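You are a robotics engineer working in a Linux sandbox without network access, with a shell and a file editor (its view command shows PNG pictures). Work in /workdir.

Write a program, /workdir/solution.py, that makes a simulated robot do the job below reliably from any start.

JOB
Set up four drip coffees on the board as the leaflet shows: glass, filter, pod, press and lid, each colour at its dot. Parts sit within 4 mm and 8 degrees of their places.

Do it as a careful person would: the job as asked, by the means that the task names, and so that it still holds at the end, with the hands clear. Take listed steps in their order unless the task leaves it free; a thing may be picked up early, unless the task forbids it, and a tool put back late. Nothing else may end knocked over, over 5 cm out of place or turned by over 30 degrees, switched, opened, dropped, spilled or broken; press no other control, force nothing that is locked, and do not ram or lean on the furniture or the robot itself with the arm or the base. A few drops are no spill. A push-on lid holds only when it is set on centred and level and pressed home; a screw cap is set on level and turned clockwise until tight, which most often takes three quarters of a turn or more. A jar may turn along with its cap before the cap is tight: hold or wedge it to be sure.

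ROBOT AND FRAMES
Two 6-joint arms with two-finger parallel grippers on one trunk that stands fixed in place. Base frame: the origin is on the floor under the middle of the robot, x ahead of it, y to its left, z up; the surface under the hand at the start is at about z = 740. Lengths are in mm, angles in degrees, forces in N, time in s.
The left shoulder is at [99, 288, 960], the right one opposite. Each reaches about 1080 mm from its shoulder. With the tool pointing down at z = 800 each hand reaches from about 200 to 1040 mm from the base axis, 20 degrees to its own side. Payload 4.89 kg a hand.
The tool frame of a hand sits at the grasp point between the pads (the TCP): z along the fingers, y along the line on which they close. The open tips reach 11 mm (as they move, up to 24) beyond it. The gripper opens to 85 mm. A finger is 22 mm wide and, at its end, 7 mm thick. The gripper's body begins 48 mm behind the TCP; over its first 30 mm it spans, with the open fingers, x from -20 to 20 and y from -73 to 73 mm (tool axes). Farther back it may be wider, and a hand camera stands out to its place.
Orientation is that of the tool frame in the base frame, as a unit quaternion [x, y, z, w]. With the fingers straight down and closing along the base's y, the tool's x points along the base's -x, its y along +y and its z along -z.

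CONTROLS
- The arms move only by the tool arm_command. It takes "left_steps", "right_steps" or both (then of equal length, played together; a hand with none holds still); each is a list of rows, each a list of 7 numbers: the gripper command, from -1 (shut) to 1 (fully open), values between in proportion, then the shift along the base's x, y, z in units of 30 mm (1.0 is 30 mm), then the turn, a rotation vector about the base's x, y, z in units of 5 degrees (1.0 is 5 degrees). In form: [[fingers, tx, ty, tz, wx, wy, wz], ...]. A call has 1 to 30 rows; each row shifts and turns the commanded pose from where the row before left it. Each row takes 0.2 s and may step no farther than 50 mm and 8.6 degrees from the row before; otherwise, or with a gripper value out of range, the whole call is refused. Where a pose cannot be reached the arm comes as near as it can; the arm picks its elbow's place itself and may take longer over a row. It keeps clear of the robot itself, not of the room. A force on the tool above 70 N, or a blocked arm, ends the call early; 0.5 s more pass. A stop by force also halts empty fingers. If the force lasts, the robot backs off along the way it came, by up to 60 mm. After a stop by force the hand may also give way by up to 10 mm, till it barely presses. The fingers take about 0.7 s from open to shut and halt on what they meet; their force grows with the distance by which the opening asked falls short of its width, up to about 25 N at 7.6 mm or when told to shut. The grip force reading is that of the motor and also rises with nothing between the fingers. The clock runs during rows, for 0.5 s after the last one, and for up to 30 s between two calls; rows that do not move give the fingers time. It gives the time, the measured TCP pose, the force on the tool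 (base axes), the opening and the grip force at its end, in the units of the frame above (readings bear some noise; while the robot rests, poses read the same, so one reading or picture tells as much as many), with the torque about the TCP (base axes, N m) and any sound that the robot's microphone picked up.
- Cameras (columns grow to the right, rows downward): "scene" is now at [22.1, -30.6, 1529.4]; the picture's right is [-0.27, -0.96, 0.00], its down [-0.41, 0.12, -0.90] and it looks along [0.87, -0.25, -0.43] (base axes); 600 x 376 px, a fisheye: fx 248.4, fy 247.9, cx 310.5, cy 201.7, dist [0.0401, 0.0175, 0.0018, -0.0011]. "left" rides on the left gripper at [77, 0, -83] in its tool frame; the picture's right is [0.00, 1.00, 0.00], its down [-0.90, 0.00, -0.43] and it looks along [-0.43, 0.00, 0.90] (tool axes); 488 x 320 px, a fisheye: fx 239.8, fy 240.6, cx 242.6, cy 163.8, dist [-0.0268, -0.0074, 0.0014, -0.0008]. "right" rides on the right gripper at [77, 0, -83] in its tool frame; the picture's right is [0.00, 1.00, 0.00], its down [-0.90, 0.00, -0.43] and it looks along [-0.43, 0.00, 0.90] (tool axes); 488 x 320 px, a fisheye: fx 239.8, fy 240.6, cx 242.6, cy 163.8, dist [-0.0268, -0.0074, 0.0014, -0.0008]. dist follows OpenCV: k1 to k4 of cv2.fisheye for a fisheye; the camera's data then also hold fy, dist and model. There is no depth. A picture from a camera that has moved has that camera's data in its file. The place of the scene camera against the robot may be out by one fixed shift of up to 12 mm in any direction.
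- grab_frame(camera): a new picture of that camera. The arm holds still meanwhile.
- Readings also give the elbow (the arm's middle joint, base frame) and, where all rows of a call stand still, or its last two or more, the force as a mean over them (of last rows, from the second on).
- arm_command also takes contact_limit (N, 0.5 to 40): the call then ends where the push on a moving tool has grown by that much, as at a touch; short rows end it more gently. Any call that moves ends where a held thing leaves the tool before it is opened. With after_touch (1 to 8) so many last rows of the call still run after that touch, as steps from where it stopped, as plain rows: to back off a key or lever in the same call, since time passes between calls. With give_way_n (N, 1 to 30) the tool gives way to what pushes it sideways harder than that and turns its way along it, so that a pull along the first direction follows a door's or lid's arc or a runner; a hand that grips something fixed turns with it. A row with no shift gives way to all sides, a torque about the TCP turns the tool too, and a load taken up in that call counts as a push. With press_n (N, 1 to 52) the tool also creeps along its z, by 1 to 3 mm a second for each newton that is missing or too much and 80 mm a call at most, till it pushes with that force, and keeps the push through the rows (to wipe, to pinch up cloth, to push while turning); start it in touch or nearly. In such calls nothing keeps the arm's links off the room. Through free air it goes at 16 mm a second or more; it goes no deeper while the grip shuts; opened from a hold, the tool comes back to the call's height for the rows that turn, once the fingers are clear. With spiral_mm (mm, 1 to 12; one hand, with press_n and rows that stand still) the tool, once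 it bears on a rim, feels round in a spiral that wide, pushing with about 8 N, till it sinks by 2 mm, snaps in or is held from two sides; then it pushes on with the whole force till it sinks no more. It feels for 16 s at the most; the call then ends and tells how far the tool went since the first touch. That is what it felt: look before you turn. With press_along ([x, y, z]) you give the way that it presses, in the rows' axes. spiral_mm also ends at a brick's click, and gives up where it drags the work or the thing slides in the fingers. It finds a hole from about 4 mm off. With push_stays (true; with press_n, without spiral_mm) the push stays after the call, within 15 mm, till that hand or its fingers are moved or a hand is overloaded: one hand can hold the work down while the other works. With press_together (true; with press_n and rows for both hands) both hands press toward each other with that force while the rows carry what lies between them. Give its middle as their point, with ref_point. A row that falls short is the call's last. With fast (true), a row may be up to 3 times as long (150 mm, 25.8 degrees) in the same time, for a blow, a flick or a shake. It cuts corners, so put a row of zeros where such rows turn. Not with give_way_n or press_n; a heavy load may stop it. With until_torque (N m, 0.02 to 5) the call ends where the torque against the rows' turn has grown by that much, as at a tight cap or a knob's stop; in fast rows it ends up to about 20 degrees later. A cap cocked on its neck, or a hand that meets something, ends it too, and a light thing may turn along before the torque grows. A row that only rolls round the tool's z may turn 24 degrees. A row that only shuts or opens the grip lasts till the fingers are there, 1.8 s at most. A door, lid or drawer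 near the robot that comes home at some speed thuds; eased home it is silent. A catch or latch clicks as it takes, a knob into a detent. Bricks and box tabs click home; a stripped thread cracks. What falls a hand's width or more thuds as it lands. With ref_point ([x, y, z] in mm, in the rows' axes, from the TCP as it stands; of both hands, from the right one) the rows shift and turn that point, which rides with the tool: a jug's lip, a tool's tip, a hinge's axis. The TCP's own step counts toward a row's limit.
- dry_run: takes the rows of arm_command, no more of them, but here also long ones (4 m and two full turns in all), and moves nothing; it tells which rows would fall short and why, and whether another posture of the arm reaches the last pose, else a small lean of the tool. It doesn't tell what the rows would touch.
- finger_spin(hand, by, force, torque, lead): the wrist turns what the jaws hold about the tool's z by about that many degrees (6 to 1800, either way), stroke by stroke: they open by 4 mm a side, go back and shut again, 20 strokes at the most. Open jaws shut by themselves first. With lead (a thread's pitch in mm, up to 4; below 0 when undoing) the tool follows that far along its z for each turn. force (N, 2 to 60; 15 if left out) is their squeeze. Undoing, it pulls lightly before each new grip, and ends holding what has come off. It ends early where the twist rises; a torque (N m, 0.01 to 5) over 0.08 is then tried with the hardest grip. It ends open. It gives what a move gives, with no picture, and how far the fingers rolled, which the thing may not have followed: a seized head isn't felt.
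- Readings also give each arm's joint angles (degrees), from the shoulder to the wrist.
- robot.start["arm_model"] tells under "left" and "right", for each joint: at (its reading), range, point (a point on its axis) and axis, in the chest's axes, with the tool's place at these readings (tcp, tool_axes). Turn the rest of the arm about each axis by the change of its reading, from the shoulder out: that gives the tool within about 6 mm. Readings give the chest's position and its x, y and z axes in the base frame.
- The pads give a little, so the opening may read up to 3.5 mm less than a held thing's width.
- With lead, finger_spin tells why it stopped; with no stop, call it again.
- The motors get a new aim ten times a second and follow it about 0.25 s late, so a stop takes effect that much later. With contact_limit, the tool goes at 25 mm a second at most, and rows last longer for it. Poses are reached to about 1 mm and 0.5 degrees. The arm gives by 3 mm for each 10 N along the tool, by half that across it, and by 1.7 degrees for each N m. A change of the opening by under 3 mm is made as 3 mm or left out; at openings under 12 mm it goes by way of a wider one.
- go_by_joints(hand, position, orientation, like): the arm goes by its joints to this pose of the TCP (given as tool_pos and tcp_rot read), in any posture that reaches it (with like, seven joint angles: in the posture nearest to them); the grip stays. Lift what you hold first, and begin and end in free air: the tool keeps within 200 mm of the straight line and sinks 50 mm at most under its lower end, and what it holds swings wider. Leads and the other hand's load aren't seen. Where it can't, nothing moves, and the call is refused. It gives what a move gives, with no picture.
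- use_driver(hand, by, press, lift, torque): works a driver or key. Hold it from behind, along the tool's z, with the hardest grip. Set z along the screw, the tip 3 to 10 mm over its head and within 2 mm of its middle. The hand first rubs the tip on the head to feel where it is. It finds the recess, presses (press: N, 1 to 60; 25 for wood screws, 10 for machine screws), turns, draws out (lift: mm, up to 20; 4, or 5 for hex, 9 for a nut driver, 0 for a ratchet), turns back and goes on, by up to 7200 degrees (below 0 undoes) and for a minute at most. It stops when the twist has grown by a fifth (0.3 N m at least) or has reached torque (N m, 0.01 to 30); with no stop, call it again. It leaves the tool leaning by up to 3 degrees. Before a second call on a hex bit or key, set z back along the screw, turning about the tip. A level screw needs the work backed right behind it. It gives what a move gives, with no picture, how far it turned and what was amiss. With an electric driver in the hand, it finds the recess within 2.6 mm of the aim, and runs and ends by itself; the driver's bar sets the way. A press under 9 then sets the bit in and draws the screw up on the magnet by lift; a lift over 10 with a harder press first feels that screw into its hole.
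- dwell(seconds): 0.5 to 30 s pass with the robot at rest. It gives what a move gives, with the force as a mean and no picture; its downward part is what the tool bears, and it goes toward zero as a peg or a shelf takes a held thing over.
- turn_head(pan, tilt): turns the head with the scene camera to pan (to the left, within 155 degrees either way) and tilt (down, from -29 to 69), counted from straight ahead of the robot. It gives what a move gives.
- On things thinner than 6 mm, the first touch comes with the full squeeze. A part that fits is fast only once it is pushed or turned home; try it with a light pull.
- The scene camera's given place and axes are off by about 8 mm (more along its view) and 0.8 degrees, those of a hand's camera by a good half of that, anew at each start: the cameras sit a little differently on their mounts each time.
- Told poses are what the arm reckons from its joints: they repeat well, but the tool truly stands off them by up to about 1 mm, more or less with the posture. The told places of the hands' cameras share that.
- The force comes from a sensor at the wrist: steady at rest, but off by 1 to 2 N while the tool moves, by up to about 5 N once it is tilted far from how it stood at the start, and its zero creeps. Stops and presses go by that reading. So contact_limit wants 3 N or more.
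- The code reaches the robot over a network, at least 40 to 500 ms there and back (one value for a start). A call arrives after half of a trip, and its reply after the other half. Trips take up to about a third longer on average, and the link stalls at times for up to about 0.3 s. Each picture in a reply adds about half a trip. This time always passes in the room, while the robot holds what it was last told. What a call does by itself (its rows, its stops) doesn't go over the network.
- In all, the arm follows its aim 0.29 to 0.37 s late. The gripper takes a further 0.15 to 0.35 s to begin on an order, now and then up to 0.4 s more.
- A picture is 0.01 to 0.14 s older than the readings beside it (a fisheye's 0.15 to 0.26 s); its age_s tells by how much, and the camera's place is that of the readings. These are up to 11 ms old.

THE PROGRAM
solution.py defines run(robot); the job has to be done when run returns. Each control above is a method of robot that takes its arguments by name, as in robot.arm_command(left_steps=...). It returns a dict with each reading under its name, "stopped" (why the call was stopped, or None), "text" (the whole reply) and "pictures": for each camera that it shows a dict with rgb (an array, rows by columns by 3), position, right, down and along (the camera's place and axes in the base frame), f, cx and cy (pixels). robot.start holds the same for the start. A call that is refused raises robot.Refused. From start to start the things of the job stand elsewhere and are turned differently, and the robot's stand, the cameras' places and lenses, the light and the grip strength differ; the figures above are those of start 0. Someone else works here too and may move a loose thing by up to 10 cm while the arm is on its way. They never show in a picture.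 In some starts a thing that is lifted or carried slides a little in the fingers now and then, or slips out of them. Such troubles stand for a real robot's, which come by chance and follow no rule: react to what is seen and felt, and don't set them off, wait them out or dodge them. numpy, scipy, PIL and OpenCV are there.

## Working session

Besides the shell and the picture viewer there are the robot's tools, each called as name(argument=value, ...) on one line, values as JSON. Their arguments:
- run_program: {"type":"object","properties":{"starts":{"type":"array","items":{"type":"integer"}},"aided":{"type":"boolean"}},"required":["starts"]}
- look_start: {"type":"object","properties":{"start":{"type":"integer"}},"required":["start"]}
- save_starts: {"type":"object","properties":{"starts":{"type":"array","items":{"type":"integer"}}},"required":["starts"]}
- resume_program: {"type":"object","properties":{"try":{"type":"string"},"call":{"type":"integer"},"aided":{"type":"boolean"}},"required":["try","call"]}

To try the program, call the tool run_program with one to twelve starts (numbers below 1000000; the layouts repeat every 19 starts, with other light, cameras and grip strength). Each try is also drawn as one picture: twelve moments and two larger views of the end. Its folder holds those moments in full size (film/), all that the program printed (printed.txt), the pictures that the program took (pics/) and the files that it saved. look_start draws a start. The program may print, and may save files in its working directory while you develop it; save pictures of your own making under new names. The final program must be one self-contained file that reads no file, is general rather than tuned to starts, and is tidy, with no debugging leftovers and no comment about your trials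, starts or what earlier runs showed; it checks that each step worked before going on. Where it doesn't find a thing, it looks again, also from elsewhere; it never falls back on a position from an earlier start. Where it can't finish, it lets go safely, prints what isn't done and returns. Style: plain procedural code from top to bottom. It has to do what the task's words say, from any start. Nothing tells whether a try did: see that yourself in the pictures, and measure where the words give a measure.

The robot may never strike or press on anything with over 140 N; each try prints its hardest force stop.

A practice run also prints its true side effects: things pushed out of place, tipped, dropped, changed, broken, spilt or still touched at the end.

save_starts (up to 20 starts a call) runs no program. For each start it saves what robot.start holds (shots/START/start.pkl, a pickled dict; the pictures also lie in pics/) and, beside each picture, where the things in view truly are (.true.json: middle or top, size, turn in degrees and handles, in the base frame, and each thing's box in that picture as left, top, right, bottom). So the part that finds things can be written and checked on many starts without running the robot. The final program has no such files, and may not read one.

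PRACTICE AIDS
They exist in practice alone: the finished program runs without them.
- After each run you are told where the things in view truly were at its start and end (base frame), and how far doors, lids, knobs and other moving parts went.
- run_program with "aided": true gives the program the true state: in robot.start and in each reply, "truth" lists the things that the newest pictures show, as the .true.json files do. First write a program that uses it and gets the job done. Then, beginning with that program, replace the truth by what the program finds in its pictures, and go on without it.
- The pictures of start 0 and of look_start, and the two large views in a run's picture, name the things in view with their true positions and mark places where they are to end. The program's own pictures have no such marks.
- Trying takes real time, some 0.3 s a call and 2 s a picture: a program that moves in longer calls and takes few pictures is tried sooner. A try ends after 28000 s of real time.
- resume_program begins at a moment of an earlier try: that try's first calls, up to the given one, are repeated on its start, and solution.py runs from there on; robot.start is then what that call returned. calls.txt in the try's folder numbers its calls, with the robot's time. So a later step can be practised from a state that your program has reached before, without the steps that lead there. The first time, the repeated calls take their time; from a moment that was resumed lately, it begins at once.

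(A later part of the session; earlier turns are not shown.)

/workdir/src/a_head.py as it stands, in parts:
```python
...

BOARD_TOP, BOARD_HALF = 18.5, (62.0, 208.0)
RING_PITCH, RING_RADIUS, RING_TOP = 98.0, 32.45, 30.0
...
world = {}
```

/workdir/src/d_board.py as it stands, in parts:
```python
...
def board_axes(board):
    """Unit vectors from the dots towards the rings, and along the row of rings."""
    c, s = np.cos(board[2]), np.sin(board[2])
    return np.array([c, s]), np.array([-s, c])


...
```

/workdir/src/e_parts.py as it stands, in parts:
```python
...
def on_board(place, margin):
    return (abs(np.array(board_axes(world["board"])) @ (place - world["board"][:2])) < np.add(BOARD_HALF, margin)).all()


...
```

```bash
cd /workdir && cat src/f_plan.py src/g_job.py
```

```text
# ---------------------------------------------------------------- choosing hands and poses

def obstacles(but=()):
    """The rings and all parts but these, as upright cylinders (x, y, radius, top)."""
    things = [(*centre, RING_RADIUS + 2.0, TABLE_Z + RING_TOP) for centre in ring_centres(world["board"])]
    for part in world["loose"] + sum(world["stacks"], []):
        if not any(part is other for other in but):
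            foot, axis = part["foot"], part["axis"]
            for _, radius, bottom, top in BODIES[part["kind"]]:
                heights = [top] if abs(axis[2]) > 0.99 else np.linspace(bottom, top, 5)[1:-1]
                reach = radius * np.hypot(*axis[:2]) + (top - bottom) * (axis[2] < -0.99)
                things += [(x, y, radius, z + reach) for x, y, z in foot + np.outer(heights, axis)]
    return np.array(things)


def distances(points, things):
    """How far points are from the nearest of these cylinders, of the board and of the leaflet; below 0 inside."""
    def outside(a, b):
        return np.where((a > 0) & (b > 0), np.hypot(a, b), np.maximum(a, b))

    x, y, z = (points[..., i, None] for i in range(3))
    to_things = outside(np.hypot(x - things[:, 0], y - things[:, 1]) - things[:, 2], z - things[:, 3]).min(-1)
    height, lean = points[..., 2] - TABLE_Z, np.radians(LEAFLET_LEAN)
    behind, along = ((points[..., :2] - world["board"][:2]) @ way for way in board_axes(world["board"]))
    edges = outside(abs(behind - BOARD_MIDDLE) - BOARD_HALF[0], abs(along) - BOARD_HALF[1])
    behind, along = ((points[..., :2] - world["leaflet"][:2]) @ way for way in board_axes(world["leaflet"]))
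    faces = (abs(behind - LEAFLET_RIDGE) - LEAFLET_RIDGE) * np.cos(lean) + height * np.sin(lean)
    return np.min([to_things, outside(edges, height - BOARD_TOP), outside(faces, abs(along) - LEAFLET_HALF)], 0)


def arm_spheres(hand, opening, points, axes):
    """For tool poses: the centres and the radii of spheres around the pads (the first eight), the hand and the wrist."""
    face, tip = opening / 2, tip_reach(opening)
    finger = [(-6.5, face + 3.5, tip - 4, 5.5), (6.5, face + 3.5, tip - 4, 5.5), (0, face + 5, tip - 17, 12),
              (0, face + 7, tip - 34, 13), (0, face + 15, tip - 54, 18), (0, max(face + 9, 42), -66, 23)]
    body = [(0, 0, -85, 40), (0, 0, -130, 42), (0, 0, -185, 46), (0, 0, -WRIST_BEHIND, 60),
            (77, 0, -95, 26), (50, 0, -95, 24), (-45, 0, -90, 23)]
    spheres = np.array([(x, side * y, z, radius) for x, y, z, radius in finger for side in (-1, 1)] + body, float)
    centres = points[:, None] + spheres[:, :3] @ axes.transpose(0, 2, 1)
    return np.concatenate([centres, posture(hand, points, axes)[3]], 1), np.append(spheres[:, 3], [58.0] * 3)


def hold_costs(hand, opening, points, axes, things, least_room=3.0):
    """What it costs to have the hand at each of these poses; infinite where it can't be there."""
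    centres, radii = arm_spheres(hand, opening, points, axes)
    room = np.minimum((distances(centres, things) - radii).min(1), (centres[..., 2] - radii - TABLE_Z)[:, 8:].min(1))
    _, stretch, roll, _ = posture(hand, points, axes)
    raised = posture(hand, np.column_stack([points[:, :2], np.full(len(points), TABLE_Z + 250.0)]), axes)[1]
    cost = 0.05 * np.maximum(22.0 - room, 0) ** 2 + 0.003 * np.maximum(raised - 760.0, 0) ** 2 + 0.01 * abs(roll)
    fits = (room > least_room) & (np.maximum(stretch, raised - 25.0) < MOST_STRETCH) & (abs(roll) < MOST_ROLL)
    return np.where(fits, cost, np.inf)


def hold_point(kind, foot, axes):
    """Where the TCP is when a tool with these axes holds an upright part whose foot is here."""
    grip, down = GRIPS[kind], axes[..., 2]
    height = grip["tips"] - grip["inset"] * down[..., 2:] + 11.0 * abs(axes[..., 2:, 0])
    return foot + height * UP - (tip_reach(grip["width"]) - grip["inset"]) * down


def best_hold(hand, kind, foot, lean, opening, things):
    """The cost and the tool's axes of the best way to hold an upright part here at this lean."""
    axes = tool_axes(np.arange(-180.0, 180.0, 7.5)[:, None], lean)
    costs = hold_costs(hand, opening, hold_point(kind, foot, axes), axes, things)
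    return costs.min(), axes[costs.argmin()]


def best_carries(parts, slots):
    """For each of these upright parts of one kind and each slot: the cheapest way to carry it there."""
    kind = parts[0]["kind"]
    grip = GRIPS[kind]
    rings = ring_centres(world["board"])
    ends = [(part["foot"], grip["come"], obstacles([part])) for part in parts]
    ends += [(np.append(rings[slot], TABLE_Z + release_height(kind)), grip["leave"], obstacles(world["stacks"][slot]))
             for slot in slots]
    carries = [[{"cost": np.inf} for _ in slots] for _ in parts]
    for hand, lean in itertools.product(HANDS, range(-grip["lean"], grip["lean"] + 1, 6)):
        holds = [best_hold(hand, kind, foot, lean, opening, things) for foot, opening, things in ends]
        for i, j in itertools.product(range(len(parts)), range(len(slots))):
            (take_cost, take_axes), (put_cost, put_axes) = holds[i], holds[len(parts) + j]
            cost = (take_cost + put_cost + 10.0 * (lean / grip["lean"]) ** 2 + (lean < 0)
                    + 0.004 * np.linalg.norm(parts[i]["foot"][:2] - rings[slots[j]]))
            if cost < carries[i][j]["cost"]:
                carries[i][j] = dict(cost=cost, hand=hand, part=parts[i], slot=slots[j], take=take_axes, put=put_axes)
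    return carries


def release_height(kind):
    """The height of a part's foot when it is let go; the fingers don't fit into the filter, so a pod slides the rest."""
    return ENTRIES[kind] - GRIPS[kind]["tips"] if kind == "pod" else SEATS[kind]


def next_carry(kind, slots):
    """Pair the upright parts of a kind with the slots, and give the pair to do now: the hardest that can be done."""
    parts = [part for part in world["loose"] if part["kind"] == kind and part["axis"][2] > 0.99]
    if not parts:
        return None
    carries = best_carries(parts, slots)
    costs = np.array([[min(carry["cost"], 1e3) if part["colour"] in ("plain", world["colours"][slot]) else 1e4
                       for carry, slot in zip(row, slots)] for row, part in zip(carries, parts)])
    pairs = [(i, j) for i, j in zip(*linear_sum_assignment(costs)) if costs[i, j] < 1e3]
    if not pairs:
        return None
    i, j = max(pairs, key=lambda pair: costs[pair])
    return carries[i][j]


def travel_height(hand, point, axes, load=None):
    """The height of the TCP at which the hand and its load pass over everything on the way to this pose."""
    points, frames = route(hand, point, axes, 20.0)
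    centres, radii = arm_spheres(hand, arms[hand]["opening"], points, frames)
    if load:
        rims = np.concatenate(part_blocks(load))[::2]
        centres = np.concatenate([centres, points[:, None] + rims @ frames.transpose(0, 2, 1)], 1)
        radii = np.append(radii, np.zeros(len(rims)))
    centres, things = centres - points[:, None] * UP, obstacles()
    lowest = TABLE_Z + BODIES["glass"][0][3] + 22.0 - (centres[..., 2] - radii).min()
    heights = lowest + np.arange(0.0, 260.0, 8.0)
    rooms = np.array([(distances(centres + height * UP, things) - radii).min() for height in heights])
    return heights[(np.minimum(rooms, 20.0) - 0.03 * (heights - lowest)).argmax()]


def travel(robot, hand, point, axes, load=None):
    """Rise as far as needed, cross over and come down to this pose; tells whether the hand got there."""
    height = travel_height(hand, point, axes, load)
    start, start_axes = arms[hand]["aim"]
    if start[2] < height - 2.0:
        if not move(robot, {hand: (within_reach(hand, np.append(start[:2], height), start_axes), start_axes)}, 30.0):
            return False
    if point[2] > height - 2.0:
        return move(robot, {hand: (point, axes)})
    over = within_reach(hand, np.append(point[:2], height), axes)
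    return move(robot, {hand: (over, axes)}) and feel_to(robot, hand, point, axes)


# ---------------------------------------------------------------- looking over the table

def park(robot, hand):
    point = np.array([380.0, 520.0 * HANDS[hand], TABLE_Z + 300.0])
    return np.linalg.norm(arms[hand]["at"] - point) < 6.0 or travel(robot, hand, point, tool_axes(0.0))


def look_from(robot, x, y, lean):
    """A view by each hand, from places that mirror each other."""
    move(robot, {hand: camera_pose((x, y * side, TABLE_Z + 315.0), 0.0, lean) for hand, side in HANDS.items()})
    return [look(robot, hand) for hand in HANDS]


def find_board(robot):
    """Find the board and calibrate both cameras on it; gives the views taken, or None."""
    views, score = [], 0.0
    for x, y in ((500.0, 170.0), (660.0, 170.0), (580.0, 330.0), (720.0, 150.0), (400.0, 150.0)):
        views += look_from(robot, x, y, 0.0)
        score, board = max([spot_board(view) for view in views[-2:]] + ([(score, board)] if score else []),
                           key=lambda spot: spot[0])
        if score > 0.72 and len(views) > 2:
            break
    if score < 0.55:
        return None
    world["board"], world["leaflet"], boards = board, board + (200.0, 0.0, 0.0), []
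    ahead, along = board_axes(board)
    for hand, side in HANDS.items():
        park(robot, other(hand))
        for yaw in (-100.0 * side, 50.0 * side):
            target = np.append(board[:2] + 50.0 * side * along - 25.0 * ahead, TABLE_Z + 190.0)
            travel(robot, hand, *camera_pose(target - 100.0 * tool_axes(yaw) @ CAMERA_ALONG, yaw, 0.0))
            views.append(look(robot, hand))
        own = [view for view in views if view["hand"] == hand]
        fitted, arms[hand]["mount"], quality = fit_mount(own, board)
        if quality < 0.45:
            return None
        boards.append(fitted)
    world["board"] = np.mean(boards, 0)
    views = [prepared(view) for view in views]
    for hand in HANDS:
        arms[hand]["table"] = table_colour([view for view in views if view["hand"] == hand])
    hues = [colour_at(views, circles([dot], TABLE_Z + BOARD_TOP, 4.0, 12)[0])[0] for dot in dot_centres(world["board"])]
    world["colours"] = min(itertools.permutations(HUES), key=lambda names: sum(map(hue_gap, hues, names)))
    return views


def wanted(part):
    """Whether the set still lacks a part of this kind and colour."""
    known = world["loose"] + sum(world["stacks"], [])
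    alike = sum((p["kind"], p["colour"]) == (part["kind"], part["colour"]) for p in known)
    return alike < (4 if part["colour"] == "plain" else 1)


def survey(robot, views=()):
    """Look over the whole table and list the parts that are still loose."""
    views, far = list(views), min(780.0, world["board"][0] + 70.0)
    for hand in HANDS:
        arms[hand]["asked"] = 85.0
        park(robot, hand)
    places = [(500.0, 460.0, -5.0), (660.0, 460.0, 0.0), (far, 460.0, 12.0), (far, 170.0, 12.0)]
    for place in places + ([] if views else [(660.0, 170.0, 0.0), (500.0, 170.0, -5.0)]):
        views += look_from(robot, *place)
    world["leaflet"] = find_leaflet(views, world["board"])
    world["loose"] = []
    for part in standing_parts(views, (380.0, -750.0), (1150.0, 750.0)):
        if wanted(part):
            world["loose"].append(part)


# ---------------------------------------------------------------- taking and putting

def other(hand):
    return "left" if hand == "right" else "right"


def holding(robot, hand):
    """Whether anything stays between the fingers when they are shut."""
    set_fingers(robot, hand, 0.0)
    return arms[hand]["opening"] > 5.0


def take(robot, hand, part, axes, offset, width, come):
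    """Check that the part is still there, and grip it with the TCP at this offset from its foot.

    Gives the load, which is the part with its foot and axis in the tool's frame, or None.
    """
    arm = arms[hand]
    arm["asked"] = come
    park(robot, other(hand))
    if not travel(robot, hand, within_reach(hand, part["foot"] + offset + 75.0 * UP, axes), axes):
        return None
    foot = sight(look(robot, hand), part, 7.0)
    if foot is None:
        return None
    move(robot, {hand: (within_reach(hand, foot + offset + 70.0 * UP, axes), axes)})
    for _ in range(3):
        if foot is None or not feel_to(robot, hand, foot + offset, axes):
            break
        part["foot"] = foot
        foot = sight(look(robot, hand), part, 6.0)
        if foot is not None and np.linalg.norm(foot - part["foot"]) < 2.5:
            if holding(robot, hand) and abs(arm["opening"] - width) < 4.0:
                world["loose"] = [p for p in world["loose"] if p is not part]
                foot, axis = np.array([foot - arm["at"], part["axis"]]) @ arm["axes"] * (1, 0, 1)
                return dict(part, foot=foot, axis=axis / np.linalg.norm(axis))
            set_fingers(robot, hand, come)
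            break
    rise(robot, hand, 60.0)
    return None


def held(hand, load):
    """The load as a part in the base frame."""
    arm = arms[hand]
    return dict(load, foot=arm["at"] + arm["axes"] @ load["foot"], axis=arm["axes"] @ load["axis"])


def check_load(view, load):
    """See whether the part has slid up or down, or else shifted or swung in the fingers, and note how it lies now."""
    part, axes = held(view["hand"], load), view["axes"]
    kind, foot, axis = part["kind"], part["foot"], part["axis"]
    frame = np.column_stack([np.cross(axes[:, 1], UP), axes[:, 1], UP])
    feet = foot - np.outer(np.arange(-10.0, 20.0), UP)
    slid, _, score = fit_part([view], kind, feet[match([view], kind, feet, axis).argmax()], axis,
                              (0, 1, 3, 0, 0, 0), (3, 3, 2), frame)
    shifted, swung, free_score = fit_part([view], kind, slid, axis, (3, 1, 3, 0, 4, 0), (6, 4, 3, 2), frame)
    if free_score > max(score + 0.08, LEAST_MATCH[kind]):
        foot, axis = shifted, swung
    elif score > LEAST_MATCH[kind]:
        foot = slid if abs(slid[2] - foot[2]) > 2.0 else np.append(slid[:2], foot[2])
    load["foot"], load["axis"] = (foot - view["tool"]) @ axes, axis @ axes


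def find_target(view, load, slot):
    """Where the held part has to go, as this view shows it; None if that place isn't recognised."""
    stack = world["stacks"][slot]
    view = without(view, part_blocks(held(view["hand"], load)), 4)
    if len(stack) >= 2:
        foot = sight(view, stack[1], 4.0)
        return None if foot is None else foot[:2]
    filters = [p for p in sum(world["stacks"], []) if p["kind"] == "filter"]
    view = without(view, [block for p in filters for block in part_blocks(p)])
    board, quality = fit_board([view], world["board"])
    return ring_centres(board)[slot] if quality > 0.42 else None


def lower(robot, hand, load, axes, place, start, end):
    """Bring the load's foot over a place, and down from one height towards another till it touches."""
    point = np.append(place, start) - axes @ load["foot"]
    if not travel(robot, hand, point, axes, load):
        return False
    point = point + np.append(place - held(hand, load)["foot"][:2], -2.0)
    move(robot, {hand: (point, axes)})
    feel_to(robot, hand, point - (start - end) * UP, axes, 4.0, 2.0)
    return True


def upright(axes, load):
    """The tool's axes nearest to these with which the load stands upright."""
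    return Rotation.from_rotvec(np.cross(axes @ load["axis"], UP)).as_matrix() @ axes


def let_go(robot, hand, opening, lift=0.0):
    if lift:
        rise(robot, hand, lift)
    set_fingers(robot, hand, opening)
    rise(robot, hand, 70.0)
    set_fingers(robot, hand, 85.0)


def put(robot, hand, load, axes, slot):
    """Carry the held part to its ring and set it in; gives it as it should now stand, or None."""
    kind = load["kind"]
    entry, rest = TABLE_Z + ENTRIES[kind], TABLE_Z + release_height(kind)
    for attempt in range(4):
        point = np.append(ring_centres(world["board"])[slot], entry) - axes @ load["foot"]
        back = (max(travel_height(hand, point, axes, load) - point[2], 45.0) + 10.0 * attempt) / axes[2, 2]
        if travel(robot, hand, point + back * axes[:, 2], axes, load):
            view = look(robot, hand)
            check_load(view, load)
            place = find_target(view, load, slot)
            if place is not None and lower(robot, hand, load, upright(axes, load), place, entry + 15.0, rest - 5.0):
                too_high = held(hand, load)["foot"][2] - rest
                if arms[hand]["opening"] > 5.0 and too_high < (3.5 if attempt < 2 else 10.0):
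                    let_go(robot, hand, GRIPS[kind]["leave"], 1.5 if kind == "pod" else 0.0)
                    return dict(load, foot=np.append(place, TABLE_Z + SEATS[kind]), axis=UP)
        if not holding(robot, hand):
            break
    return None


def carry_out(robot, carry):
    """Take a part, set it in at its ring and see that it sits there; tells whether it does."""
    hand, part, slot = carry["hand"], carry["part"], carry["slot"]
    kind, grip = part["kind"], GRIPS[part["kind"]]
    load = take(robot, hand, part, carry["take"], hold_point(kind, 0.0, carry["take"]), grip["width"], grip["come"])
    if load is None:
        return False
    placed = put(robot, hand, load, carry["put"], slot)
    if placed is None:
        if holding(robot, hand):
            lower(robot, hand, load, carry["take"], part["foot"][:2], part["foot"][2] + 30.0, part["foot"][2] - 8.0)
            let_go(robot, hand, grip["leave"])
        return False
    foot = sight(look(robot, hand), placed, 6.0)
    if foot is None or np.linalg.norm(foot - placed["foot"]) > 4.5:
        return False
    world["stacks"][slot].append(placed)
    return True


# ---------------------------------------------------------------- the job

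def open_slots(kind):
    return [slot for slot, stack in enumerate(world["stacks"]) if len(stack) == STEPS.index(kind)]


def do_step(robot, kind):
    """Put a part of this kind at every ring; tells whether that worked."""
    for _ in range(7):
        if not open_slots(kind):
            break
        carry = next_carry(kind, open_slots(kind))
        if not carry or not carry_out(robot, carry):
            survey(robot)
            if not next_carry(kind, open_slots(kind)):
                return False
    return not open_slots(kind)


def run(robot):
    world.update(loose=[], stacks=[[], [], [], []])
    arms.update({hand: {"mount": np.zeros(6), "asked": 85.0} for hand in HANDS})
    note(robot.start)
    for arm in arms.values():
        arm["aim"] = arm["at"], arm["axes"]
    views = find_board(robot)
    if views is None:
        print("Not done: the board was not found.")
        return
    survey(robot, views)
    for kind in STEPS:
        if not do_step(robot, kind):
            print("Not done: the step '%s' and those after it." % kind)
            return
    for hand in HANDS:
        park(robot, hand)
```

```bash
cd /workdir && cat dev/build.sh dev/tracer.py dev/common.py dev/summ.py dev/fallen.py dev/sv.py
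```

```text
#!/bin/bash
cd /workdir; cat src/*.py > solution.py
if [ "$1" != final ]; then cat dev/tracer.py >> solution.py; fi
python3 -m py_compile solution.py && wc -l solution.py


# ================= dev tracer (not part of the final program)
import copy as _copy, pickle as _pickle, time as _time, traceback as _tb
_log = open('log.txt', 'w', buffering=1)
_st = {'n': 0, 'clock': 0.0, 'truth': None, 'depth': 0, 'v': 0}
_NM = {'coffee glass': 'glass', 'drip filter': 'filter', 'coffee pod': 'pod', 'filter press': 'press', 'filter lid': 'lid'}

def _fmt(x):
    if isinstance(x, np.ndarray):
        if x.shape == (3, 3):
            return 'yl(%.0f,%.1f)' % (np.degrees(np.arctan2(-x[0, 1], x[1, 1])), np.degrees(np.arcsin(-x[2, 0])))
        if x.size > 8: return 'arr%s' % (x.shape,)
        return '[' + ','.join(('%.1f' if abs(x).max() > 1.5 else '%.3f') % v for v in x.ravel()) + ']'
    if isinstance(x, (float, np.floating)): return '%.2f' % x
    if isinstance(x, dict):
        if 'rgb' in x: return 'view%d' % x.get('id', -1)
        return '{' + ' '.join('%s:%s' % (k, _fmt(v)) for k, v in x.items()) + '}'
    if isinstance(x, (list, tuple)): return '(' + ' '.join(_fmt(v) for v in x) + ')'
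    if isinstance(x, _Robot): return ''
    return str(x)

class _Robot:
    def __init__(self, r): self.r, self.start, self.Refused = r, r.start, r.Refused
    def __getattr__(self, name):
        def call(**kw):
            rep = getattr(self.r, name)(**kw)
            _st['n'] += 1
            _st['clock'] = rep.get('clock', _st['clock'])
            if name == 'grab_frame':
                _st['truth'] = rep.get('truth')
            else:
                hs = [h for h in HANDS if h + '_steps' in kw]
                snd = [l for l in rep['text'].split('\n') if 'sound' in l.lower() or 'heard' in l.lower()]
                _log.write('%s  #%d t%.0f %s %s%s%s\n' % (' ' * _st['depth'], _st['n'], _st['clock'], ' '.join(
                    '%s n%d at%s o%.1f F%s' % (h[0], len(kw[h + '_steps']), _fmt(np.array(rep[h + '_tool_pos'])), rep[h + '_opening'], _fmt(np.array(rep[h + '_wrist_force']) + 0.0)) for h in hs),
                    'G ' if 'contact_limit' in kw else '', ('STOP ' + str(rep['stopped'])) if rep['stopped'] else '', ' '.join(snd)))
                if rep['stopped'] and 'as much as was asked' not in rep['stopped']:
                    open('texts.txt', 'a').write('#%d\n%s\n' % (_st['n'], rep['text']))
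            return rep
        return call

def _wrap(name, before=False):
    f = globals()[name]
    def g(*a, **k):
        if before: _log.write('%s> %s %s\n' % (' ' * _st['depth'], name, _fmt(a)))
        args = _fmt(a)
        _st['depth'] += 1
        try: r = f(*a, **k)
        finally: _st['depth'] -= 1
        _log.write('%s%s %s -> %s\n' % (' ' * _st['depth'], name, '' if before else args, _fmt(r)))
        return r
    globals()[name] = g

_look = look
def look(robot, hand):
    v = _look(robot, hand)
    v['id'] = _st['n']
    import inspect
    fr = [f for f in inspect.stack()[1:6] if f.function not in ('g', '<listcomp>')][0]
    loc = {k: x for k, x in fr.frame.f_locals.items() if k in ('part', 'load', 'slot', 'kind', 'axes', 'placed')}
    _pickle.dump(dict(view={k: x for k, x in v.items() if k not in ('log', 'clear')}, truth=_st['truth'], world=world, arms=arms, caller=fr.function, loc=loc), open('v%04d.pkl' % _st['n'], 'wb'))
    near = [t for t in (_st['truth'] or []) if np.linalg.norm(np.array(t['centre'][:2]) - v['tool'][:2]) < 60]
    _log.write('%slook view%d %s %s\n' % (' ' * _st['depth'], _st['n'], fr.function, ' '.join('%s%s%s' % (_NM.get(t['name'], t['name']), [int(c) for c in t['centre']], ('tilt%s' % t['tilt']) if t.get('tilt') else '') for t in near)))
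    return v

for _n in ('fit_part', 'fit_board', 'fit_mount', 'next_carry', 'standing_parts', 'find_target', 'lower', 'best_turn', 'fallen_parts', 'locate', 'holding', 'seen_load'):
    if _n in globals(): _wrap(_n)
for _n in ('take', 'put', 'survey', 'turn_over'):
    if _n in globals(): _wrap(_n, True)
_run = run
def run(robot):
    t = _time.process_time()
    try: _run(_Robot(robot))
    except Exception:
        _log.write(_tb.format_exc()); print(_tb.format_exc()[-600:])
    _log.write('END clock %.0f cpu %.0f stacks %s\n' % (_st['clock'], _time.process_time() - t, [len(s) for s in world['stacks']]))
import glob,pickle,time,sys,os,json
for f in sorted(glob.glob('/workdir/src/*.py')): exec(compile(open(f).read(),f,'exec'))
def load_survey(d):
    D=pickle.load(open(d+'/survey.pkl','rb'))
    for h in HANDS: arms[h]={'mount':np.zeros(6)}
    if not os.path.exists(d+'/cal.pkl'):
        V=[prepared(v) for v in D['views']];X=[prepared(v) for v in D['extra']]
        b=max((spot_board(v) for v in V[2:6]),key=lambda s:s[0])[1]
        pickle.dump({h:fit_mount([v for v in V[2:6]+X if v['hand']==h],b) for h in HANDS},open(d+'/cal.pkl','wb'))
    C=pickle.load(open(d+'/cal.pkl','rb'))
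    for h in HANDS: arms[h]['mount']=C[h][1]
    world['board']=(C['left'][0]+C['right'][0])/2
    V=[prepared(v) for v in D['views']]
    for h in HANDS: arms[h]['table']=table_colour([v for v in V if v['hand']==h])
    return V,[prepared(v) for v in D['extra']],D['truth']
NM={'coffee glass':'glass','drip filter':'filter','coffee pod':'pod','filter press':'press','filter lid':'lid'}
def load_view(f):
    D=pickle.load(open(f,'rb'))
    arms.clear();arms.update(D['arms']);world.clear();world.update(D['world'])
    D['view']=prepared(D['view']); return D
def overlay(view,curves,box=None,scale=4,colour=(255,0,255)):
    """curves: list of point arrays; box: centre point and half size in px"""
    c,h=box; c=np.round(project(view,c)).astype(int); x0,y0=c[0]-h,c[1]-h
    im=cv2.copyMakeBorder(view['rgb'],300,300,300,300,cv2.BORDER_CONSTANT)[y0+300:y0+300+2*h,x0+300:x0+300+2*h]
    im=cv2.resize(im,None,fx=scale,fy=scale,interpolation=cv2.INTER_CUBIC)
    for P in curves:
        for p in project(view,P): cv2.circle(im,(int(round((p[0]-x0+.5)*scale-.5)),int(round((p[1]-y0+.5)*scale-.5))),1,colour,-1)
    return im
def tmpl(view,kind,foot,axis,every=2): return [(foot+o)[::every] for o,_,_ in outline_template(view,kind,foot,axis)]
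def save_grid(ims,cols,name='view/a.png'):
    h=max(i.shape[0] for i in ims);w=max(i.shape[1] for i in ims)
    M=np.zeros(((len(ims)+cols-1)//cols*h,cols*w,3),np.uint8)
    for k,i in enumerate(ims): M[k//cols*h:k//cols*h+i.shape[0],k%cols*w:k%cols*w+i.shape[1]]=i
    cv2.imwrite(name,M[...,::-1])
import sys,re,glob
for d in sys.argv[1:]:
    L=open(d+'/log.txt').read(); ls=L.strip().split('\n')
    ev=[];cur='';last=''
    for i,l in enumerate(ls):
        m=re.match(r'\s*> (take|put|turn_over) \( (\w)\w+ \{kind:(\w+)',l) 
        if m: cur=m[1]+' '+m[3]; ph=0
        m=re.search(r'#(\d+) t',l)
        if m: last=m[1]
        if 'left the tool' in l: ev.append('SLIP %s #%s z%s'%(cur,last,re.search(r'at\[([^\]]*)',l)[1]))
        elif 'STOP' in l and 'as much as was asked' not in l: ev.append('STOP %s #%s %s'%(cur,last,l.split('STOP')[1][:60]))
        elif re.match(r'\s*(take|put)\s+-> None',l): ev.append('fail %s #%s'%(cur,last))
        elif re.match(r'\s*> (survey|turn_over)',l): ev.append(l.split()[1])
    print(d[5:],ls[-1][:60],'lowers',L.count('lower ('),'|',', '.join(ev[1:]))
exec(open('/workdir/dev/common.py').read())
ims=[]
for a in sys.argv[1:]:
    d,n=a.split(':'); d=glob.glob('runs/*'+d)[-1]
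    fs=[f for f in sorted(glob.glob(d+'/v*.pkl')) if int(f[-8:-4])>int(n)][:12]
    best={}
    for f in fs:
        D=pickle.load(open(f,'rb'))
        for t in D['truth']:
            if t.get('tilt',0)>10 or (t['name']=='coffee pod' and 752<t['centre'][2]<850) or (t['name']=='coffee pod' and t['centre'][2]>858):
                best.setdefault(tuple(t['centre']),[]).append((np.linalg.norm(D['view']['position'][:2]-t['centre'][:2]),f,t))
    print(d,len(best))
    for c,l in best.items():
        l.sort(key=lambda x:x[0]); print(l[0][2])
        for _,f,t in l[:2]:
            D=load_view(f); ims.append(overlay(D['view'],[],(np.array(c,float),65),3))
save_grid(ims,4)
exec(open('/workdir/dev/common.py').read())
ims=[]
for a in sys.argv[1:]:
    d,n,*sel=a.split(':'); d=glob.glob('runs/*'+d)[-1]
    fs=[f for f in sorted(glob.glob(d+'/v*.pkl')) if int(f[-8:-4])>int(n)]
    for i in sel: ims.append(pickle.load(open(fs[int(i)],'rb'))['view']['rgb'])
save_grid(ims,3)
```

View /workdir/runs/009_start119/film.png

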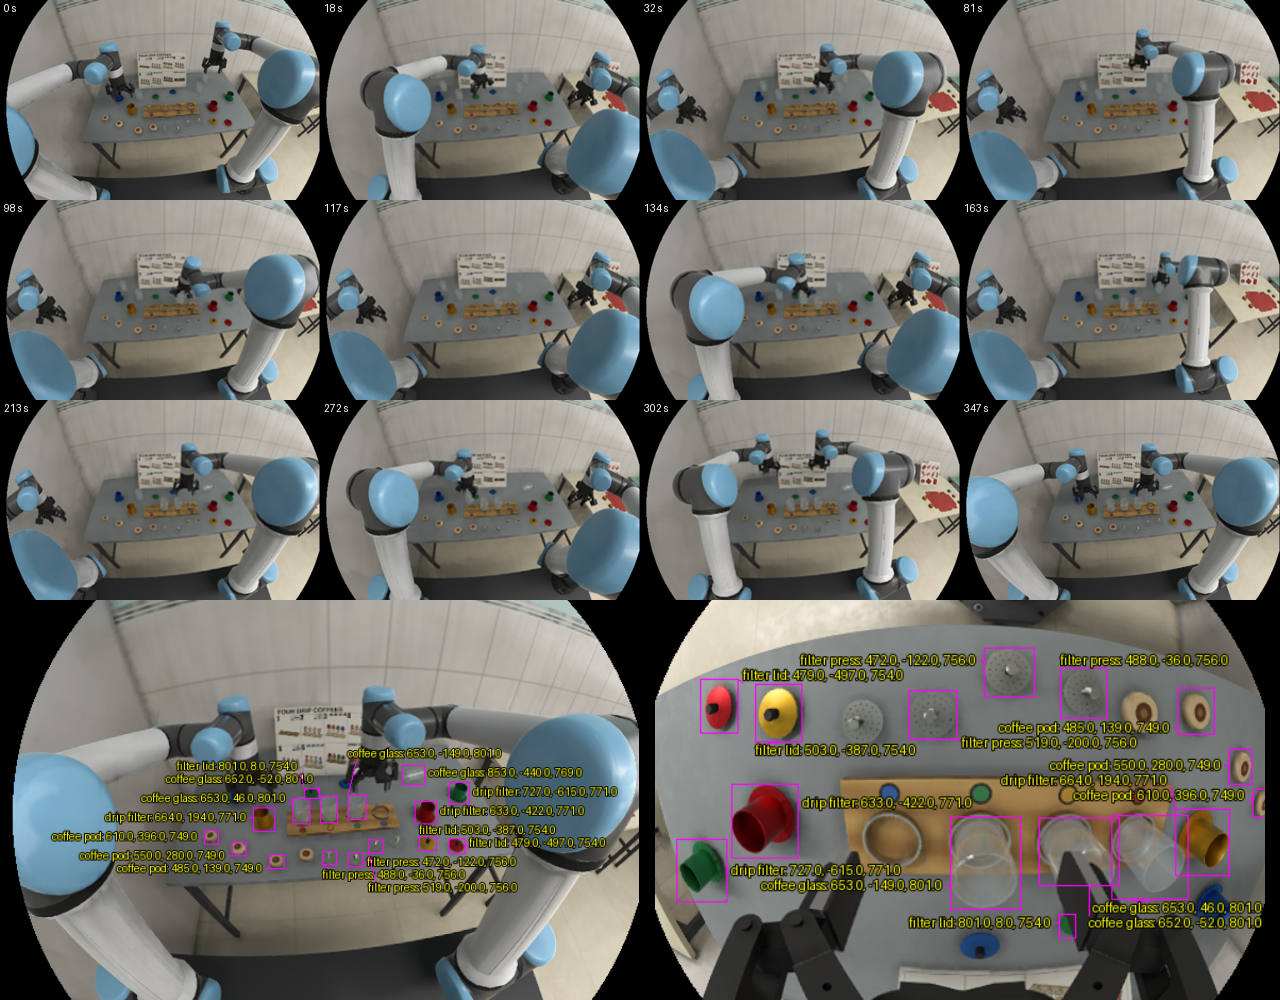

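```bash
cd /workdir && sed -n 18,30p src/e_parts.py && cat dev/t_leaf.py dev/t_plan.py && sed -n 1,120p runs/009_start119/log.txt | cut -c1-220
```

```text
def in_sight(kind, radius, height, angle, distance, eye_height):
    """Whether the part's own core leaves this point of its outline in sight."""
    _, core, _, top = BODIES[kind][-1]
    if radius <= core + 1.0:
        return np.ones(np.broadcast(angle, distance).shape, bool)
    x, y = radius * np.cos(angle), radius * np.sin(angle)
    dx, dy = distance - x, -y
    share = np.clip(-(x * dx + y * dy) / (dx * dx + dy * dy + 1e-6), 0.0, (top - height) / max(eye_height - height, 1.0))
    return np.hypot(x + share * dx, y + share * dy) > core + 1.5


def edge_field(view, grid, z, look_for):
    """The sought edges on the plane z, as terms (constant, cosine, sine) of their direction, and where it is clear."""
exec(open('/workdir/dev/common.py').read())
def first_survey(d):
    fs=[f for f in sorted(glob.glob(d+'/v*.pkl'))]
    i=[k for k,f in enumerate(fs) if pickle.load(open(f,'rb'))['caller']=='take'][0]
    load_view(fs[i]); return [prepared(pickle.load(open(f,'rb'))['view']) for f in fs[:i]]
if __name__=='__main__':
  ims=[]
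  for d in sorted(glob.glob('runs/009_*')):
    V=first_survey(d); m=world['board'][:2]
    grid=ground_grid(m+(70.,-400.),m+(550.,400.),3.0)
    lo=np.full(grid.shape[:2],9.0);cnt=0
    for v in V:
        px=plane_pixels(v,grid,TABLE_Z+2); ok=is_clear(v,px)&(np.linalg.norm(grid-v['origin'][:2],axis=2)<550)
        w=sample(v['rgb'],px).min(2)/arms[v['hand']]['table'].max()
        lo=np.where(ok,np.minimum(lo,w),lo)
    ims.append(np.dstack([np.uint8(np.clip(lo*120,0,255))]*3))
  save_grid(ims,4)
exec(open('/workdir/dev/common.py').read())
def yl(a): return int(round(np.degrees(np.arctan2(-a[0,1],a[1,1])))),int(round(np.degrees(np.arcsin(-a[2,0]))))
def seat(k,s): return np.append(ring_centres(world['board'])[s],TABLE_Z+SEATS[k])
for d in sys.argv[1:]:
    C,L,b=pickle.load(open(d+'/parts.pkl','rb'))
    world.update(board=b,leaflet=L,loose=sum([[dict(c,axis=UP) for c in C if c['kind']==k][:4] for k in STEPS],[]),stacks=[[],[],[],[]],colours=['blue','green','yellow','red'])
    out='%s %d,%d'%(d[-3:],b[0],b[1]);t=time.time()
    for k in STEPS:
        out+=' |'
        while slots:=[s for s in range(4) if len(world['stacks'][s])==STEPS.index(k)]:
            c=next_carry(k,slots)
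            if not c:
                out+=' FAIL%s%s'%(slots,[tuple(int(x) for x in p['foot'][:2]) for p in world['loose'] if p['kind']==k])
                for s in slots: world['stacks'][s].append(dict(kind=k,foot=seat(k,s),axis=UP))
                world['loose']=[p for p in world['loose'] if p['kind']!=k]
                break
            out+=' %s%d(%.0f)'%(c['hand'][0],yl(c['take'])[1],c['cost'])
            world['loose']=[p for p in world['loose'] if p is not c['part']]
            world['stacks'][c['slot']].append(dict(c['part'],foot=seat(k,c['slot'])))
    print(out,'%.0fs'%(time.time()-t))
  #1 t2 l n5 at[577.1,170.6,971.5] o85.2 F[-0.300,0.200,0.700] r n5 at[576.6,-169.2,971.3] o85.2 F[0.200,-0.200,0.200] 
look view2 look_from 
look view3 look_from 
  #4 t5 l n4 at[737.4,170.1,972.2] o85.2 F[0.100,0.900,0.500] r n4 at[737.7,-169.3,972.6] o85.2 F[0.400,0.100,0.600] 
look view5 look_from 
look view6 look_from 
  #7 t10 r n12 at[379.6,-519.9,1040.1] o85.2 F[0.400,0.300,0.000] 
  #8 t13 l n13 at[620.2,-83.3,936.5] o85.2 F[0.200,0.700,0.600] 
look view9 find_board 
  #10 t18 l n19 at[648.5,-24.6,936.6] o85.2 F[0.000,-0.200,0.100] 
look view11 find_board 
fit_mount ((view2 view5 view9 view11) [651.4,-100.4,0.0]) -> ([652.6,-101.5,0.0] [-1.6,1.6,1.4,0.0,0.0,-0.0] 0.91)
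  #12 t23 l n14 at[378.9,519.5,1040.1] o85.2 F[-0.100,0.300,0.100] 
  #13 t27 r n13 at[620.3,-117.1,937.7] o85.2 F[0.100,0.000,-0.200] 
look view14 find_board 
  #15 t32 r n19 at[648.8,-175.9,937.8] o85.2 F[-0.300,0.600,-0.400] 
look view16 find_board 
fit_mount ((view3 view6 view14 view16) [651.4,-100.4,0.0]) -> ([652.7,-100.3,0.0] [-1.0,0.7,-5.5,-0.0,-0.0,-0.0] 0.90)
> survey ( (view2 view3 view5 view6 view9 view11 view14 view16))
   #17 t36 r n10 at[380.0,-519.7,1040.6] o85.2 F[0.200,-0.200,0.000] 
   #18 t38 l n5 at[569.1,460.2,965.7] o85.2 F[-0.200,0.300,1.000] r n5 at[569.6,-460.7,966.7] o85.2 F[0.000,0.400,-0.200] 
 look view19 look_from 
 look view20 look_from 
   #21 t41 l n4 at[737.2,459.4,972.3] o85.2 F[-0.400,0.200,0.900] r n4 at[736.7,-460.1,972.7] o85.2 F[0.100,0.000,-0.100] 
 look view22 look_from 
 look view23 look_from 
   #24 t43 l n2 at[815.5,460.2,989.6] o85.2 F[0.200,0.100,-0.900] r n2 at[815.4,-460.0,990.6] o85.2 F[0.300,-0.100,0.000] 
 look view25 look_from 
 look view26 look_from 
   #27 t47 l n7 at[814.9,170.4,990.1] o85.2 F[0.300,0.400,-0.600] r n7 at[815.6,-170.7,990.9] o85.2 F[0.100,-0.100,0.100] 
 look view28 look_from glass[798, 138, 783]
 look view29 look_from 
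 standing_parts ((view2 view3 view5 view6 view9 view11 view14 view16 view19 view20 view22 view23 view25 view26 view28 view29) (380.00 -750.00) (1150.00 750.00)) -> ({kind:lid colour:blue foot:[843.0,-140.0,740.0] axis:[0
survey  -> None
next_carry (glass (0 1 2 3)) -> {cost:4.53 hand:right part:{kind:glass colour:plain foot:[973.0,-467.0,740.0] axis:[0.000,0.000,1.000] score:0.52} slot:1 take:yl(-7,18.0) put:yl(15,18.0)}
> take ( right {kind:glass colour:plain foot:[973.0,-467.0,740.0] axis:[0.000,0.000,1.000] score:0.52} yl(-7,18.0) [-1.4,0.2,74.0] 59.20 82.00)
   #30 t81 l n13 at[379.2,519.8,1040.4] o85.2 F[0.200,0.100,0.800] 
   #31 t84 r n8 at[972.4,-466.0,890.4] o82.3 F[-0.100,0.300,-0.300] 
 look view32 take glass[970, -466, 783]
 fit_part ((view32) glass [971.0,-466.0,740.0] [0.000,0.000,1.000] (3 3 0 0 0 0) (3 3 2)) -> ([969.6,-465.9,740.0] [0.000,0.000,1.000] 0.74)
   #33 t87 r n1 at[968.3,-465.5,884.2] o82.0 F[0.100,0.100,0.300] 
   #34 t91 r n15 at[968.3,-465.6,813.9] o82.0 F[-0.200,0.000,0.100] G 
 look view35 take glass[970, -466, 783]
 fit_part ((view35) glass [969.6,-465.9,740.0] [0.000,0.000,1.000] (3 3 0 0 0 0) (3 3 2)) -> ([969.1,-465.7,740.0] [0.000,0.000,1.000] 0.63)
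    #36 t93 r n1 at[968.3,-465.6,814.0] o58.0 F[-0.300,0.000,0.300] 
 holding ( right) -> True
  fit_part ((view35) glass [969.7,-465.7,740.9] [-0.000,-0.001,1.000] (1.50 0.70 1.50 0 1.50 0) (4 3 2) yl(-7,17.9)) -> ([968.7,-465.6,741.1] [0.005,-0.002,1.000] 0.65)
 seen_load (view35 {kind:glass colour:plain foot:[21.4,-0.0,70.9] axis:[-0.307,0.000,-0.952] score:0.52}) -> [22.0,-0.0,69.4,-0.3,0.0,-1.0]
take  -> {kind:glass colour:plain foot:[21.4,-0.0,70.9] axis:[-0.307,0.000,-0.952] score:0.52 seen:[22.0,-0.0,69.4,-0.3,0.0,-1.0]}
> put ( right {kind:glass colour:plain foot:[21.4,-0.0,70.9] axis:[-0.307,0.000,-0.952] score:0.52 seen:[22.0,-0.0,69.4,-0.3,0.0,-1.0]} yl(15,18.0) 1)
   #37 t95 r n4 at[968.2,-466.0,920.6] o58.0 F[0.2,-0.3,-1.9] 
   #38 t98 r n11 at[627.6,-156.8,921.2] o58.0 F[0.400,0.200,-1.200] 
 look view39 put glass[629, -156, 890]
  fit_part ((view39) glass [629.3,-156.5,849.2] [-0.004,0.000,1.000] (1.50 0.70 1.50 0 1.50 0) (4 3 2) yl(15,18.1)) -> ([628.4,-156.3,849.1] [-0.009,-0.001,1.000] 0.60)
 seen_load (view39 {kind:glass colour:plain foot:[21.4,-0.0,70.9] axis:[-0.307,0.000,-0.952] score:0.52 seen:[22.0,-0.0,69.4,-0.3,0.0,-1.0]}) -> [21.6,0.0,68.9,-0.3,-0.0,-1.0]
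  fit_board ((view39) [652.6,-100.9,0.0]) -> ([652.6,-99.8,0.0] 0.90)
 find_target (view39 {kind:glass colour:plain foot:[21.4,-0.0,70.9] axis:[-0.307,0.000,-0.952] score:0.52 seen:[22.0,-0.0,69.4,-0.3,0.0,-1.0]} 1) -> [652.7,-148.8]
    #40 t100 r n1 at[651.9,-149.1,921.0] o58.0 F[0.200,0.200,-1.200] 
    #41 t103 r n13 at[651.7,-148.9,858.3] o58.0 F[0.000,0.000,-1.000] G 
    #42 t104 r n1 at[650.9,-149.6,857.2] o58.0 F[0.200,0.500,-1.300] 
    #43 t108 r n16 at[651.7,-149.4,832.1] o58.0 F[0.400,-0.100,0.900] G STOP stopped in row 15 (right hand): the force on the tool changed by as much as was asked; the commanded pose now lies on the row's line, as far al
 lower ( right {kind:glass colour:plain foot:[21.4,-0.0,70.9] axis:[-0.307,0.000,-0.952] score:0.52 seen:[22.0,-0.0,69.4,-0.3,0.0,-1.0]} yl(15,17.9) [652.7,-148.8] 785.00 753.10) -> True
   #44 t110 r n1 at[651.7,-149.4,832.1] o74.4 F[0.100,0.000,0.500] 
   #45 t111 r n4 at[651.1,-149.7,902.0] o74.4 F[0.000,0.100,0.000] 
   #46 t113 r n1 at[651.2,-149.7,901.9] o85.2 F[0.100,0.300,-0.100] 
put  -> {kind:glass colour:plain foot:[652.7,-148.8,758.1] axis:[0.000,0.000,1.000] score:0.52 seen:[22.0,-0.0,69.4,-0.3,0.0,-1.0]}
look view47 carry_out glass[653, -149, 801]
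fit_part ((view47) glass [654.7,-148.8,758.1] [0.000,0.000,1.000] (3 3 0 0 0 0) (3 3 2)) -> ([652.6,-149.3,758.1] [0.000,0.000,1.000] 0.77)
next_carry (glass (0 2 3)) -> {cost:2.86 hand:left part:{kind:glass colour:plain foot:[926.0,284.0,740.0] axis:[0.000,0.000,1.000] score:0.73} slot:2 take:yl(-0,12.0) put:yl(-30,12.0)}
> take ( left {kind:glass colour:plain foot:[926.0,284.0,740.0] axis:[0.000,0.000,1.000] score:0.73} yl(-0,12.0) [-1.0,0.0,73.4] 59.20 82.00)
   #48 t117 r n11 at[379.3,-519.3,1039.8] o85.2 F[0.200,0.400,-0.300] 
   #49 t121 l n14 at[923.4,282.9,889.2] o82.3 F[0.400,-0.300,-0.200] 
 look view50 take glass[927, 285, 783]
 fit_part ((view50) glass [928.0,285.0,740.0] [0.000,0.000,1.000] (3 3 0 0 0 0) (3 3 2)) -> ([926.8,284.8,740.0] [0.000,0.000,1.000] 0.84)
   #51 t123 l n1 at[925.0,284.1,884.2] o82.3 F[0.500,-0.300,-0.300] 
   #52 t126 l n15 at[925.3,284.1,813.5] o82.3 F[0.400,-0.300,-0.200] G 
 look view53 take glass[927, 285, 783]
 fit_part ((view53) glass [927.8,284.8,740.0] [0.000,0.000,1.000] (3 3 0 0 0 0) (3 3 2)) -> ([926.0,284.7,740.0] [0.000,0.000,1.000] 0.80)
    #54 t129 l n1 at[925.3,284.2,813.8] o58.8 F[0.000,0.100,0.000] 
 holding ( left) -> True
  fit_part ((view53) glass [926.8,284.1,740.7] [-0.000,-0.000,1.000] (1.50 0.70 1.50 0 1.50 0) (4 3 2) yl(-0,12.2)) -> ([925.8,284.6,739.7] [0.012,-0.000,1.000] 0.83)
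 seen_load (view53 {kind:glass colour:plain foot:[14.1,0.0,72.5] axis:[-0.211,0.000,-0.978] score:0.73}) -> [15.1,0.0,72.2,-0.2,0.0,-1.0]
take  -> {kind:glass colour:plain foot:[14.1,0.0,72.5] axis:[-0.211,0.000,-0.978] score:0.73 seen:[15.1,0.0,72.2,-0.2,0.0,-1.0]}
> put ( left {kind:glass colour:plain foot:[14.1,0.0,72.5] axis:[-0.211,0.000,-0.978] score:0.73 seen:[15.1,0.0,72.2,-0.2,0.0,-1.0]} yl(-30,12.0) 2)
   #55 t131 l n4 at[924.6,284.2,922.0] o58.8 F[0.4,0.0,-2.3] 
   #56 t134 l n10 at[635.4,-43.7,921.1] o58.0 F[0.300,-0.700,-1.500] 
 look view57 put glass[637, -44, 890]
  fit_part ((view57) glass [636.9,-44.4,847.3] [-0.004,-0.001,1.000] (1.50 0.70 1.50 0 1.50 0) (4 3 2) yl(-30,12.3)) -> ([636.1,-44.3,846.9] [0.004,-0.005,1.000] 0.71)
 seen_load (view57 {kind:glass colour:plain foot:[14.1,0.0,72.5] axis:[-0.211,0.000,-0.978] score:0.73 seen:[15.1,0.0,72.2,-0.2,0.0,-1.0]}) -> [14.9,-0.0,72.7,-0.2,0.0,-1.0]
  fit_board ((view57) [652.6,-100.9,0.0]) -> ([652.5,-101.0,0.0] 0.91)
 find_target (view57 {kind:glass colour:plain foot:[14.1,0.0,72.5] axis:[-0.211,0.000,-0.978] score:0.73 seen:[15.1,0.0,72.2,-0.2,0.0,-1.0]} 2) -> [652.4,-52.0]
    #58 t135 l n1 at[649.3,-52.3,921.5] o58.0 F[0.200,-0.400,-1.400] 
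    #59 t139 l n13 at[650.2,-52.4,859.0] o58.0 F[-0.100,-0.400,-1.300] G 
    #60 t140 l n1 at[650.3,-51.4,857.6] o58.0 F[-0.100,-0.500,-1.000] 
    #61 t144 l n16 at[650.9,-51.3,832.4] o58.0 F[0.300,-1.000,0.900] G STOP stopped in row 15 (left hand): the force on the tool changed by as much as was asked; the commanded pose now lies on the row's line, as far alon
 lower ( left {kind:glass colour:plain foot:[14.1,0.0,72.5] axis:[-0.211,0.000,-0.978] score:0.73 seen:[15.1,0.0,72.2,-0.2,0.0,-1.0]} yl(-30,12.2) [652.4,-52.0] 785.00 753.10) -> True
   #62 t145 l n1 at[649.9,-51.6,832.3] o74.4 F[0.200,-0.600,0.200] 
   #63 t147 l n4 at[650.1,-51.5,902.5] o74.4 F[-0.300,-0.500,-0.400] 
   #64 t148 l n1 at[650.2,-51.6,902.5] o85.2 F[0.000,-0.600,-0.500] 
put  -> {kind:glass colour:plain foot:[652.4,-52.0,758.1] axis:[0.000,0.000,1.000] score:0.73 seen:[15.1,0.0,72.2,-0.2,0.0,-1.0]}
look view65 carry_out glass[652, -52, 801]
fit_part ((view65) glass [652.4,-52.0,758.1] [0.000,0.000,1.000] (3 3 0 0 0 0) (3 3 2)) -> ([651.2,-51.7,758.1] [0.000,0.000,1.000] 0.77)
next_carry (glass (0 3)) -> {cost:1.17 hand:right part:{kind:glass colour:plain foot:[832.0,-363.0,740.0] axis:[0.000,0.000,1.000] score:0.65} slot:0 take:yl(-7,0.0) put:yl(30,0.0)}
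> take ( right {kind:glass colour:plain foot:[832.0,-363.0,740.0] axis:[0.000,0.000,1.000] score:0.65} yl(-7,0.0) [-0.0,0.0,71.6] 59.20 82.00)
   #66 t153 l n15 at[378.6,519.7,1040.4] o85.2 F[0.000,-0.100,0.400] 
   #67 t157 r n12 at[831.7,-363.8,886.4] o82.3 F[0.100,0.000,-0.100] 
 look view68 take glass[831, -364, 783]
 fit_part ((view68) glass [832.0,-363.0,740.0] [0.000,0.000,1.000] (3 3 0 0 0 0) (3 3 2)) -> ([830.3,-363.7,740.0] [0.000,0.000,1.000] 0.70)
   #69 t160 r n1 at[829.9,-363.3,880.7] o82.3 F[-0.100,-0.100,0.100] 
   #70 t163 r n15 at[829.9,-363.7,810.3] o82.3 F[0.100,-0.100,0.300] G 
 look view71 take glass[831, -364, 783]
 fit_part ((view71) glass [832.3,-363.7,740.0] [0.000,0.000,1.000] (3 3 0 0 0 0) (3 3 2)) -> ([830.7,-363.7,740.0] [0.000,0.000,1.000] 0.67)
    #72 t166 r n1 at[830.0,-363.7,810.7] o58.3 F[-0.200,0.300,0.500] 
 holding ( right) -> True
  fit_part ((view71) glass [830.2,-363.8,742.6] [0.000,0.000,1.000] (1.50 0.70 1.50 0 1.50 0) (4 3 2) yl(-8,-0.3)) -> ([830.2,-363.8,740.4] [0.004,-0.000,1.000] 0.67)
 seen_load (view71 {kind:glass colour:plain foot:[-0.7,0.0,70.7] axis:[0.006,-0.000,-1.000] score:0.65}) -> [-0.7,0.0,69.9,0.0,-0.0,-1.0]
take  -> {kind:glass colour:plain foot:[-0.7,0.0,70.7] axis:[0.006,-0.000,-1.000] score:0.65 seen:[-0.7,0.0,69.9,0.0,-0.0,-1.0]}
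> put ( right {kind:glass colour:plain foot:[-0.7,0.0,70.7] axis:[0.006,-0.000,-1.000] score:0.65 seen:[-0.7,0.0,69.9,0.0,-0.0,-1.0]} yl(30,0.0) 0)
   #73 t168 r n4 at[829.9,-363.5,916.6] o5.5 F[0.400,0.200,0.000] STOP stopped in row 4 (right hand): the held thing left the tool; the commanded pose is now the measured one
    #74 t169 r n1 at[829.9,-363.5,916.6] o0.0 F[0.300,0.000,0.300] 
```

```bash
cd /workdir && python3 - <<'E'
import re
p='src/a_head.py'; s=open(p).read()
s=s.replace("BOARD_TOP, BOARD_HALF = 18.5, (62.0, 208.0)","BOARD_TOP, BOARD_MIDDLE, BOARD_HALF = 18.5, -8.0, (58.0, 203.0)")
open(p,'w').write(s)
p='src/e_parts.py'; s=open(p).read()
s=s.replace("""    return (abs(np.array(board_axes(world["board"])) @ (place - world["board"][:2])) < np.add(BOARD_HALF, margin)).all()
""","""    offset = np.array(board_axes(world["board"])) @ (place - world["board"][:2]) - (BOARD_MIDDLE, 0.0)
    return (abs(offset) < np.add(BOARD_HALF, margin)).all()
""")
open(p,'w').write(s)
E
dev/build.sh; python3 dev/fallen.py 119:74 120:117 121:74 008_start110:69 113:135 118:251
```

```text
1224 solution.py
runs/009_start119 1
{'name': 'coffee glass', 'centre': [853.0, -440.0, 769.0], 'size': [60.0, 58.0, 85.0], 'yaw': 16.0, 'tilt': 88, 'foot_top_z': [729.0, 809.0]}
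runs/009_start120 1
{'name': 'coffee glass', 'centre': [849.0, -374.0, 769.0], 'size': [60.0, 58.0, 85.0], 'yaw': 30.0, 'tilt': 88, 'foot_top_z': [727.0, 811.0]}
runs/009_start121 1
{'name': 'coffee glass', 'centre': [747.0, -217.0, 769.0], 'size': [60.0, 58.0, 85.0], 'yaw': -160.0, 'tilt': 89, 'foot_top_z': [730.0, 807.0]}
runs/008_start110 1
{'name': 'coffee glass', 'centre': [1026.0, 243.0, 769.0], 'size': [60.0, 58.0, 85.0], 'yaw': 148.0, 'tilt': 88, 'foot_top_z': [730.0, 808.0]}
runs/009_start113 0
runs/009_start118 0
```

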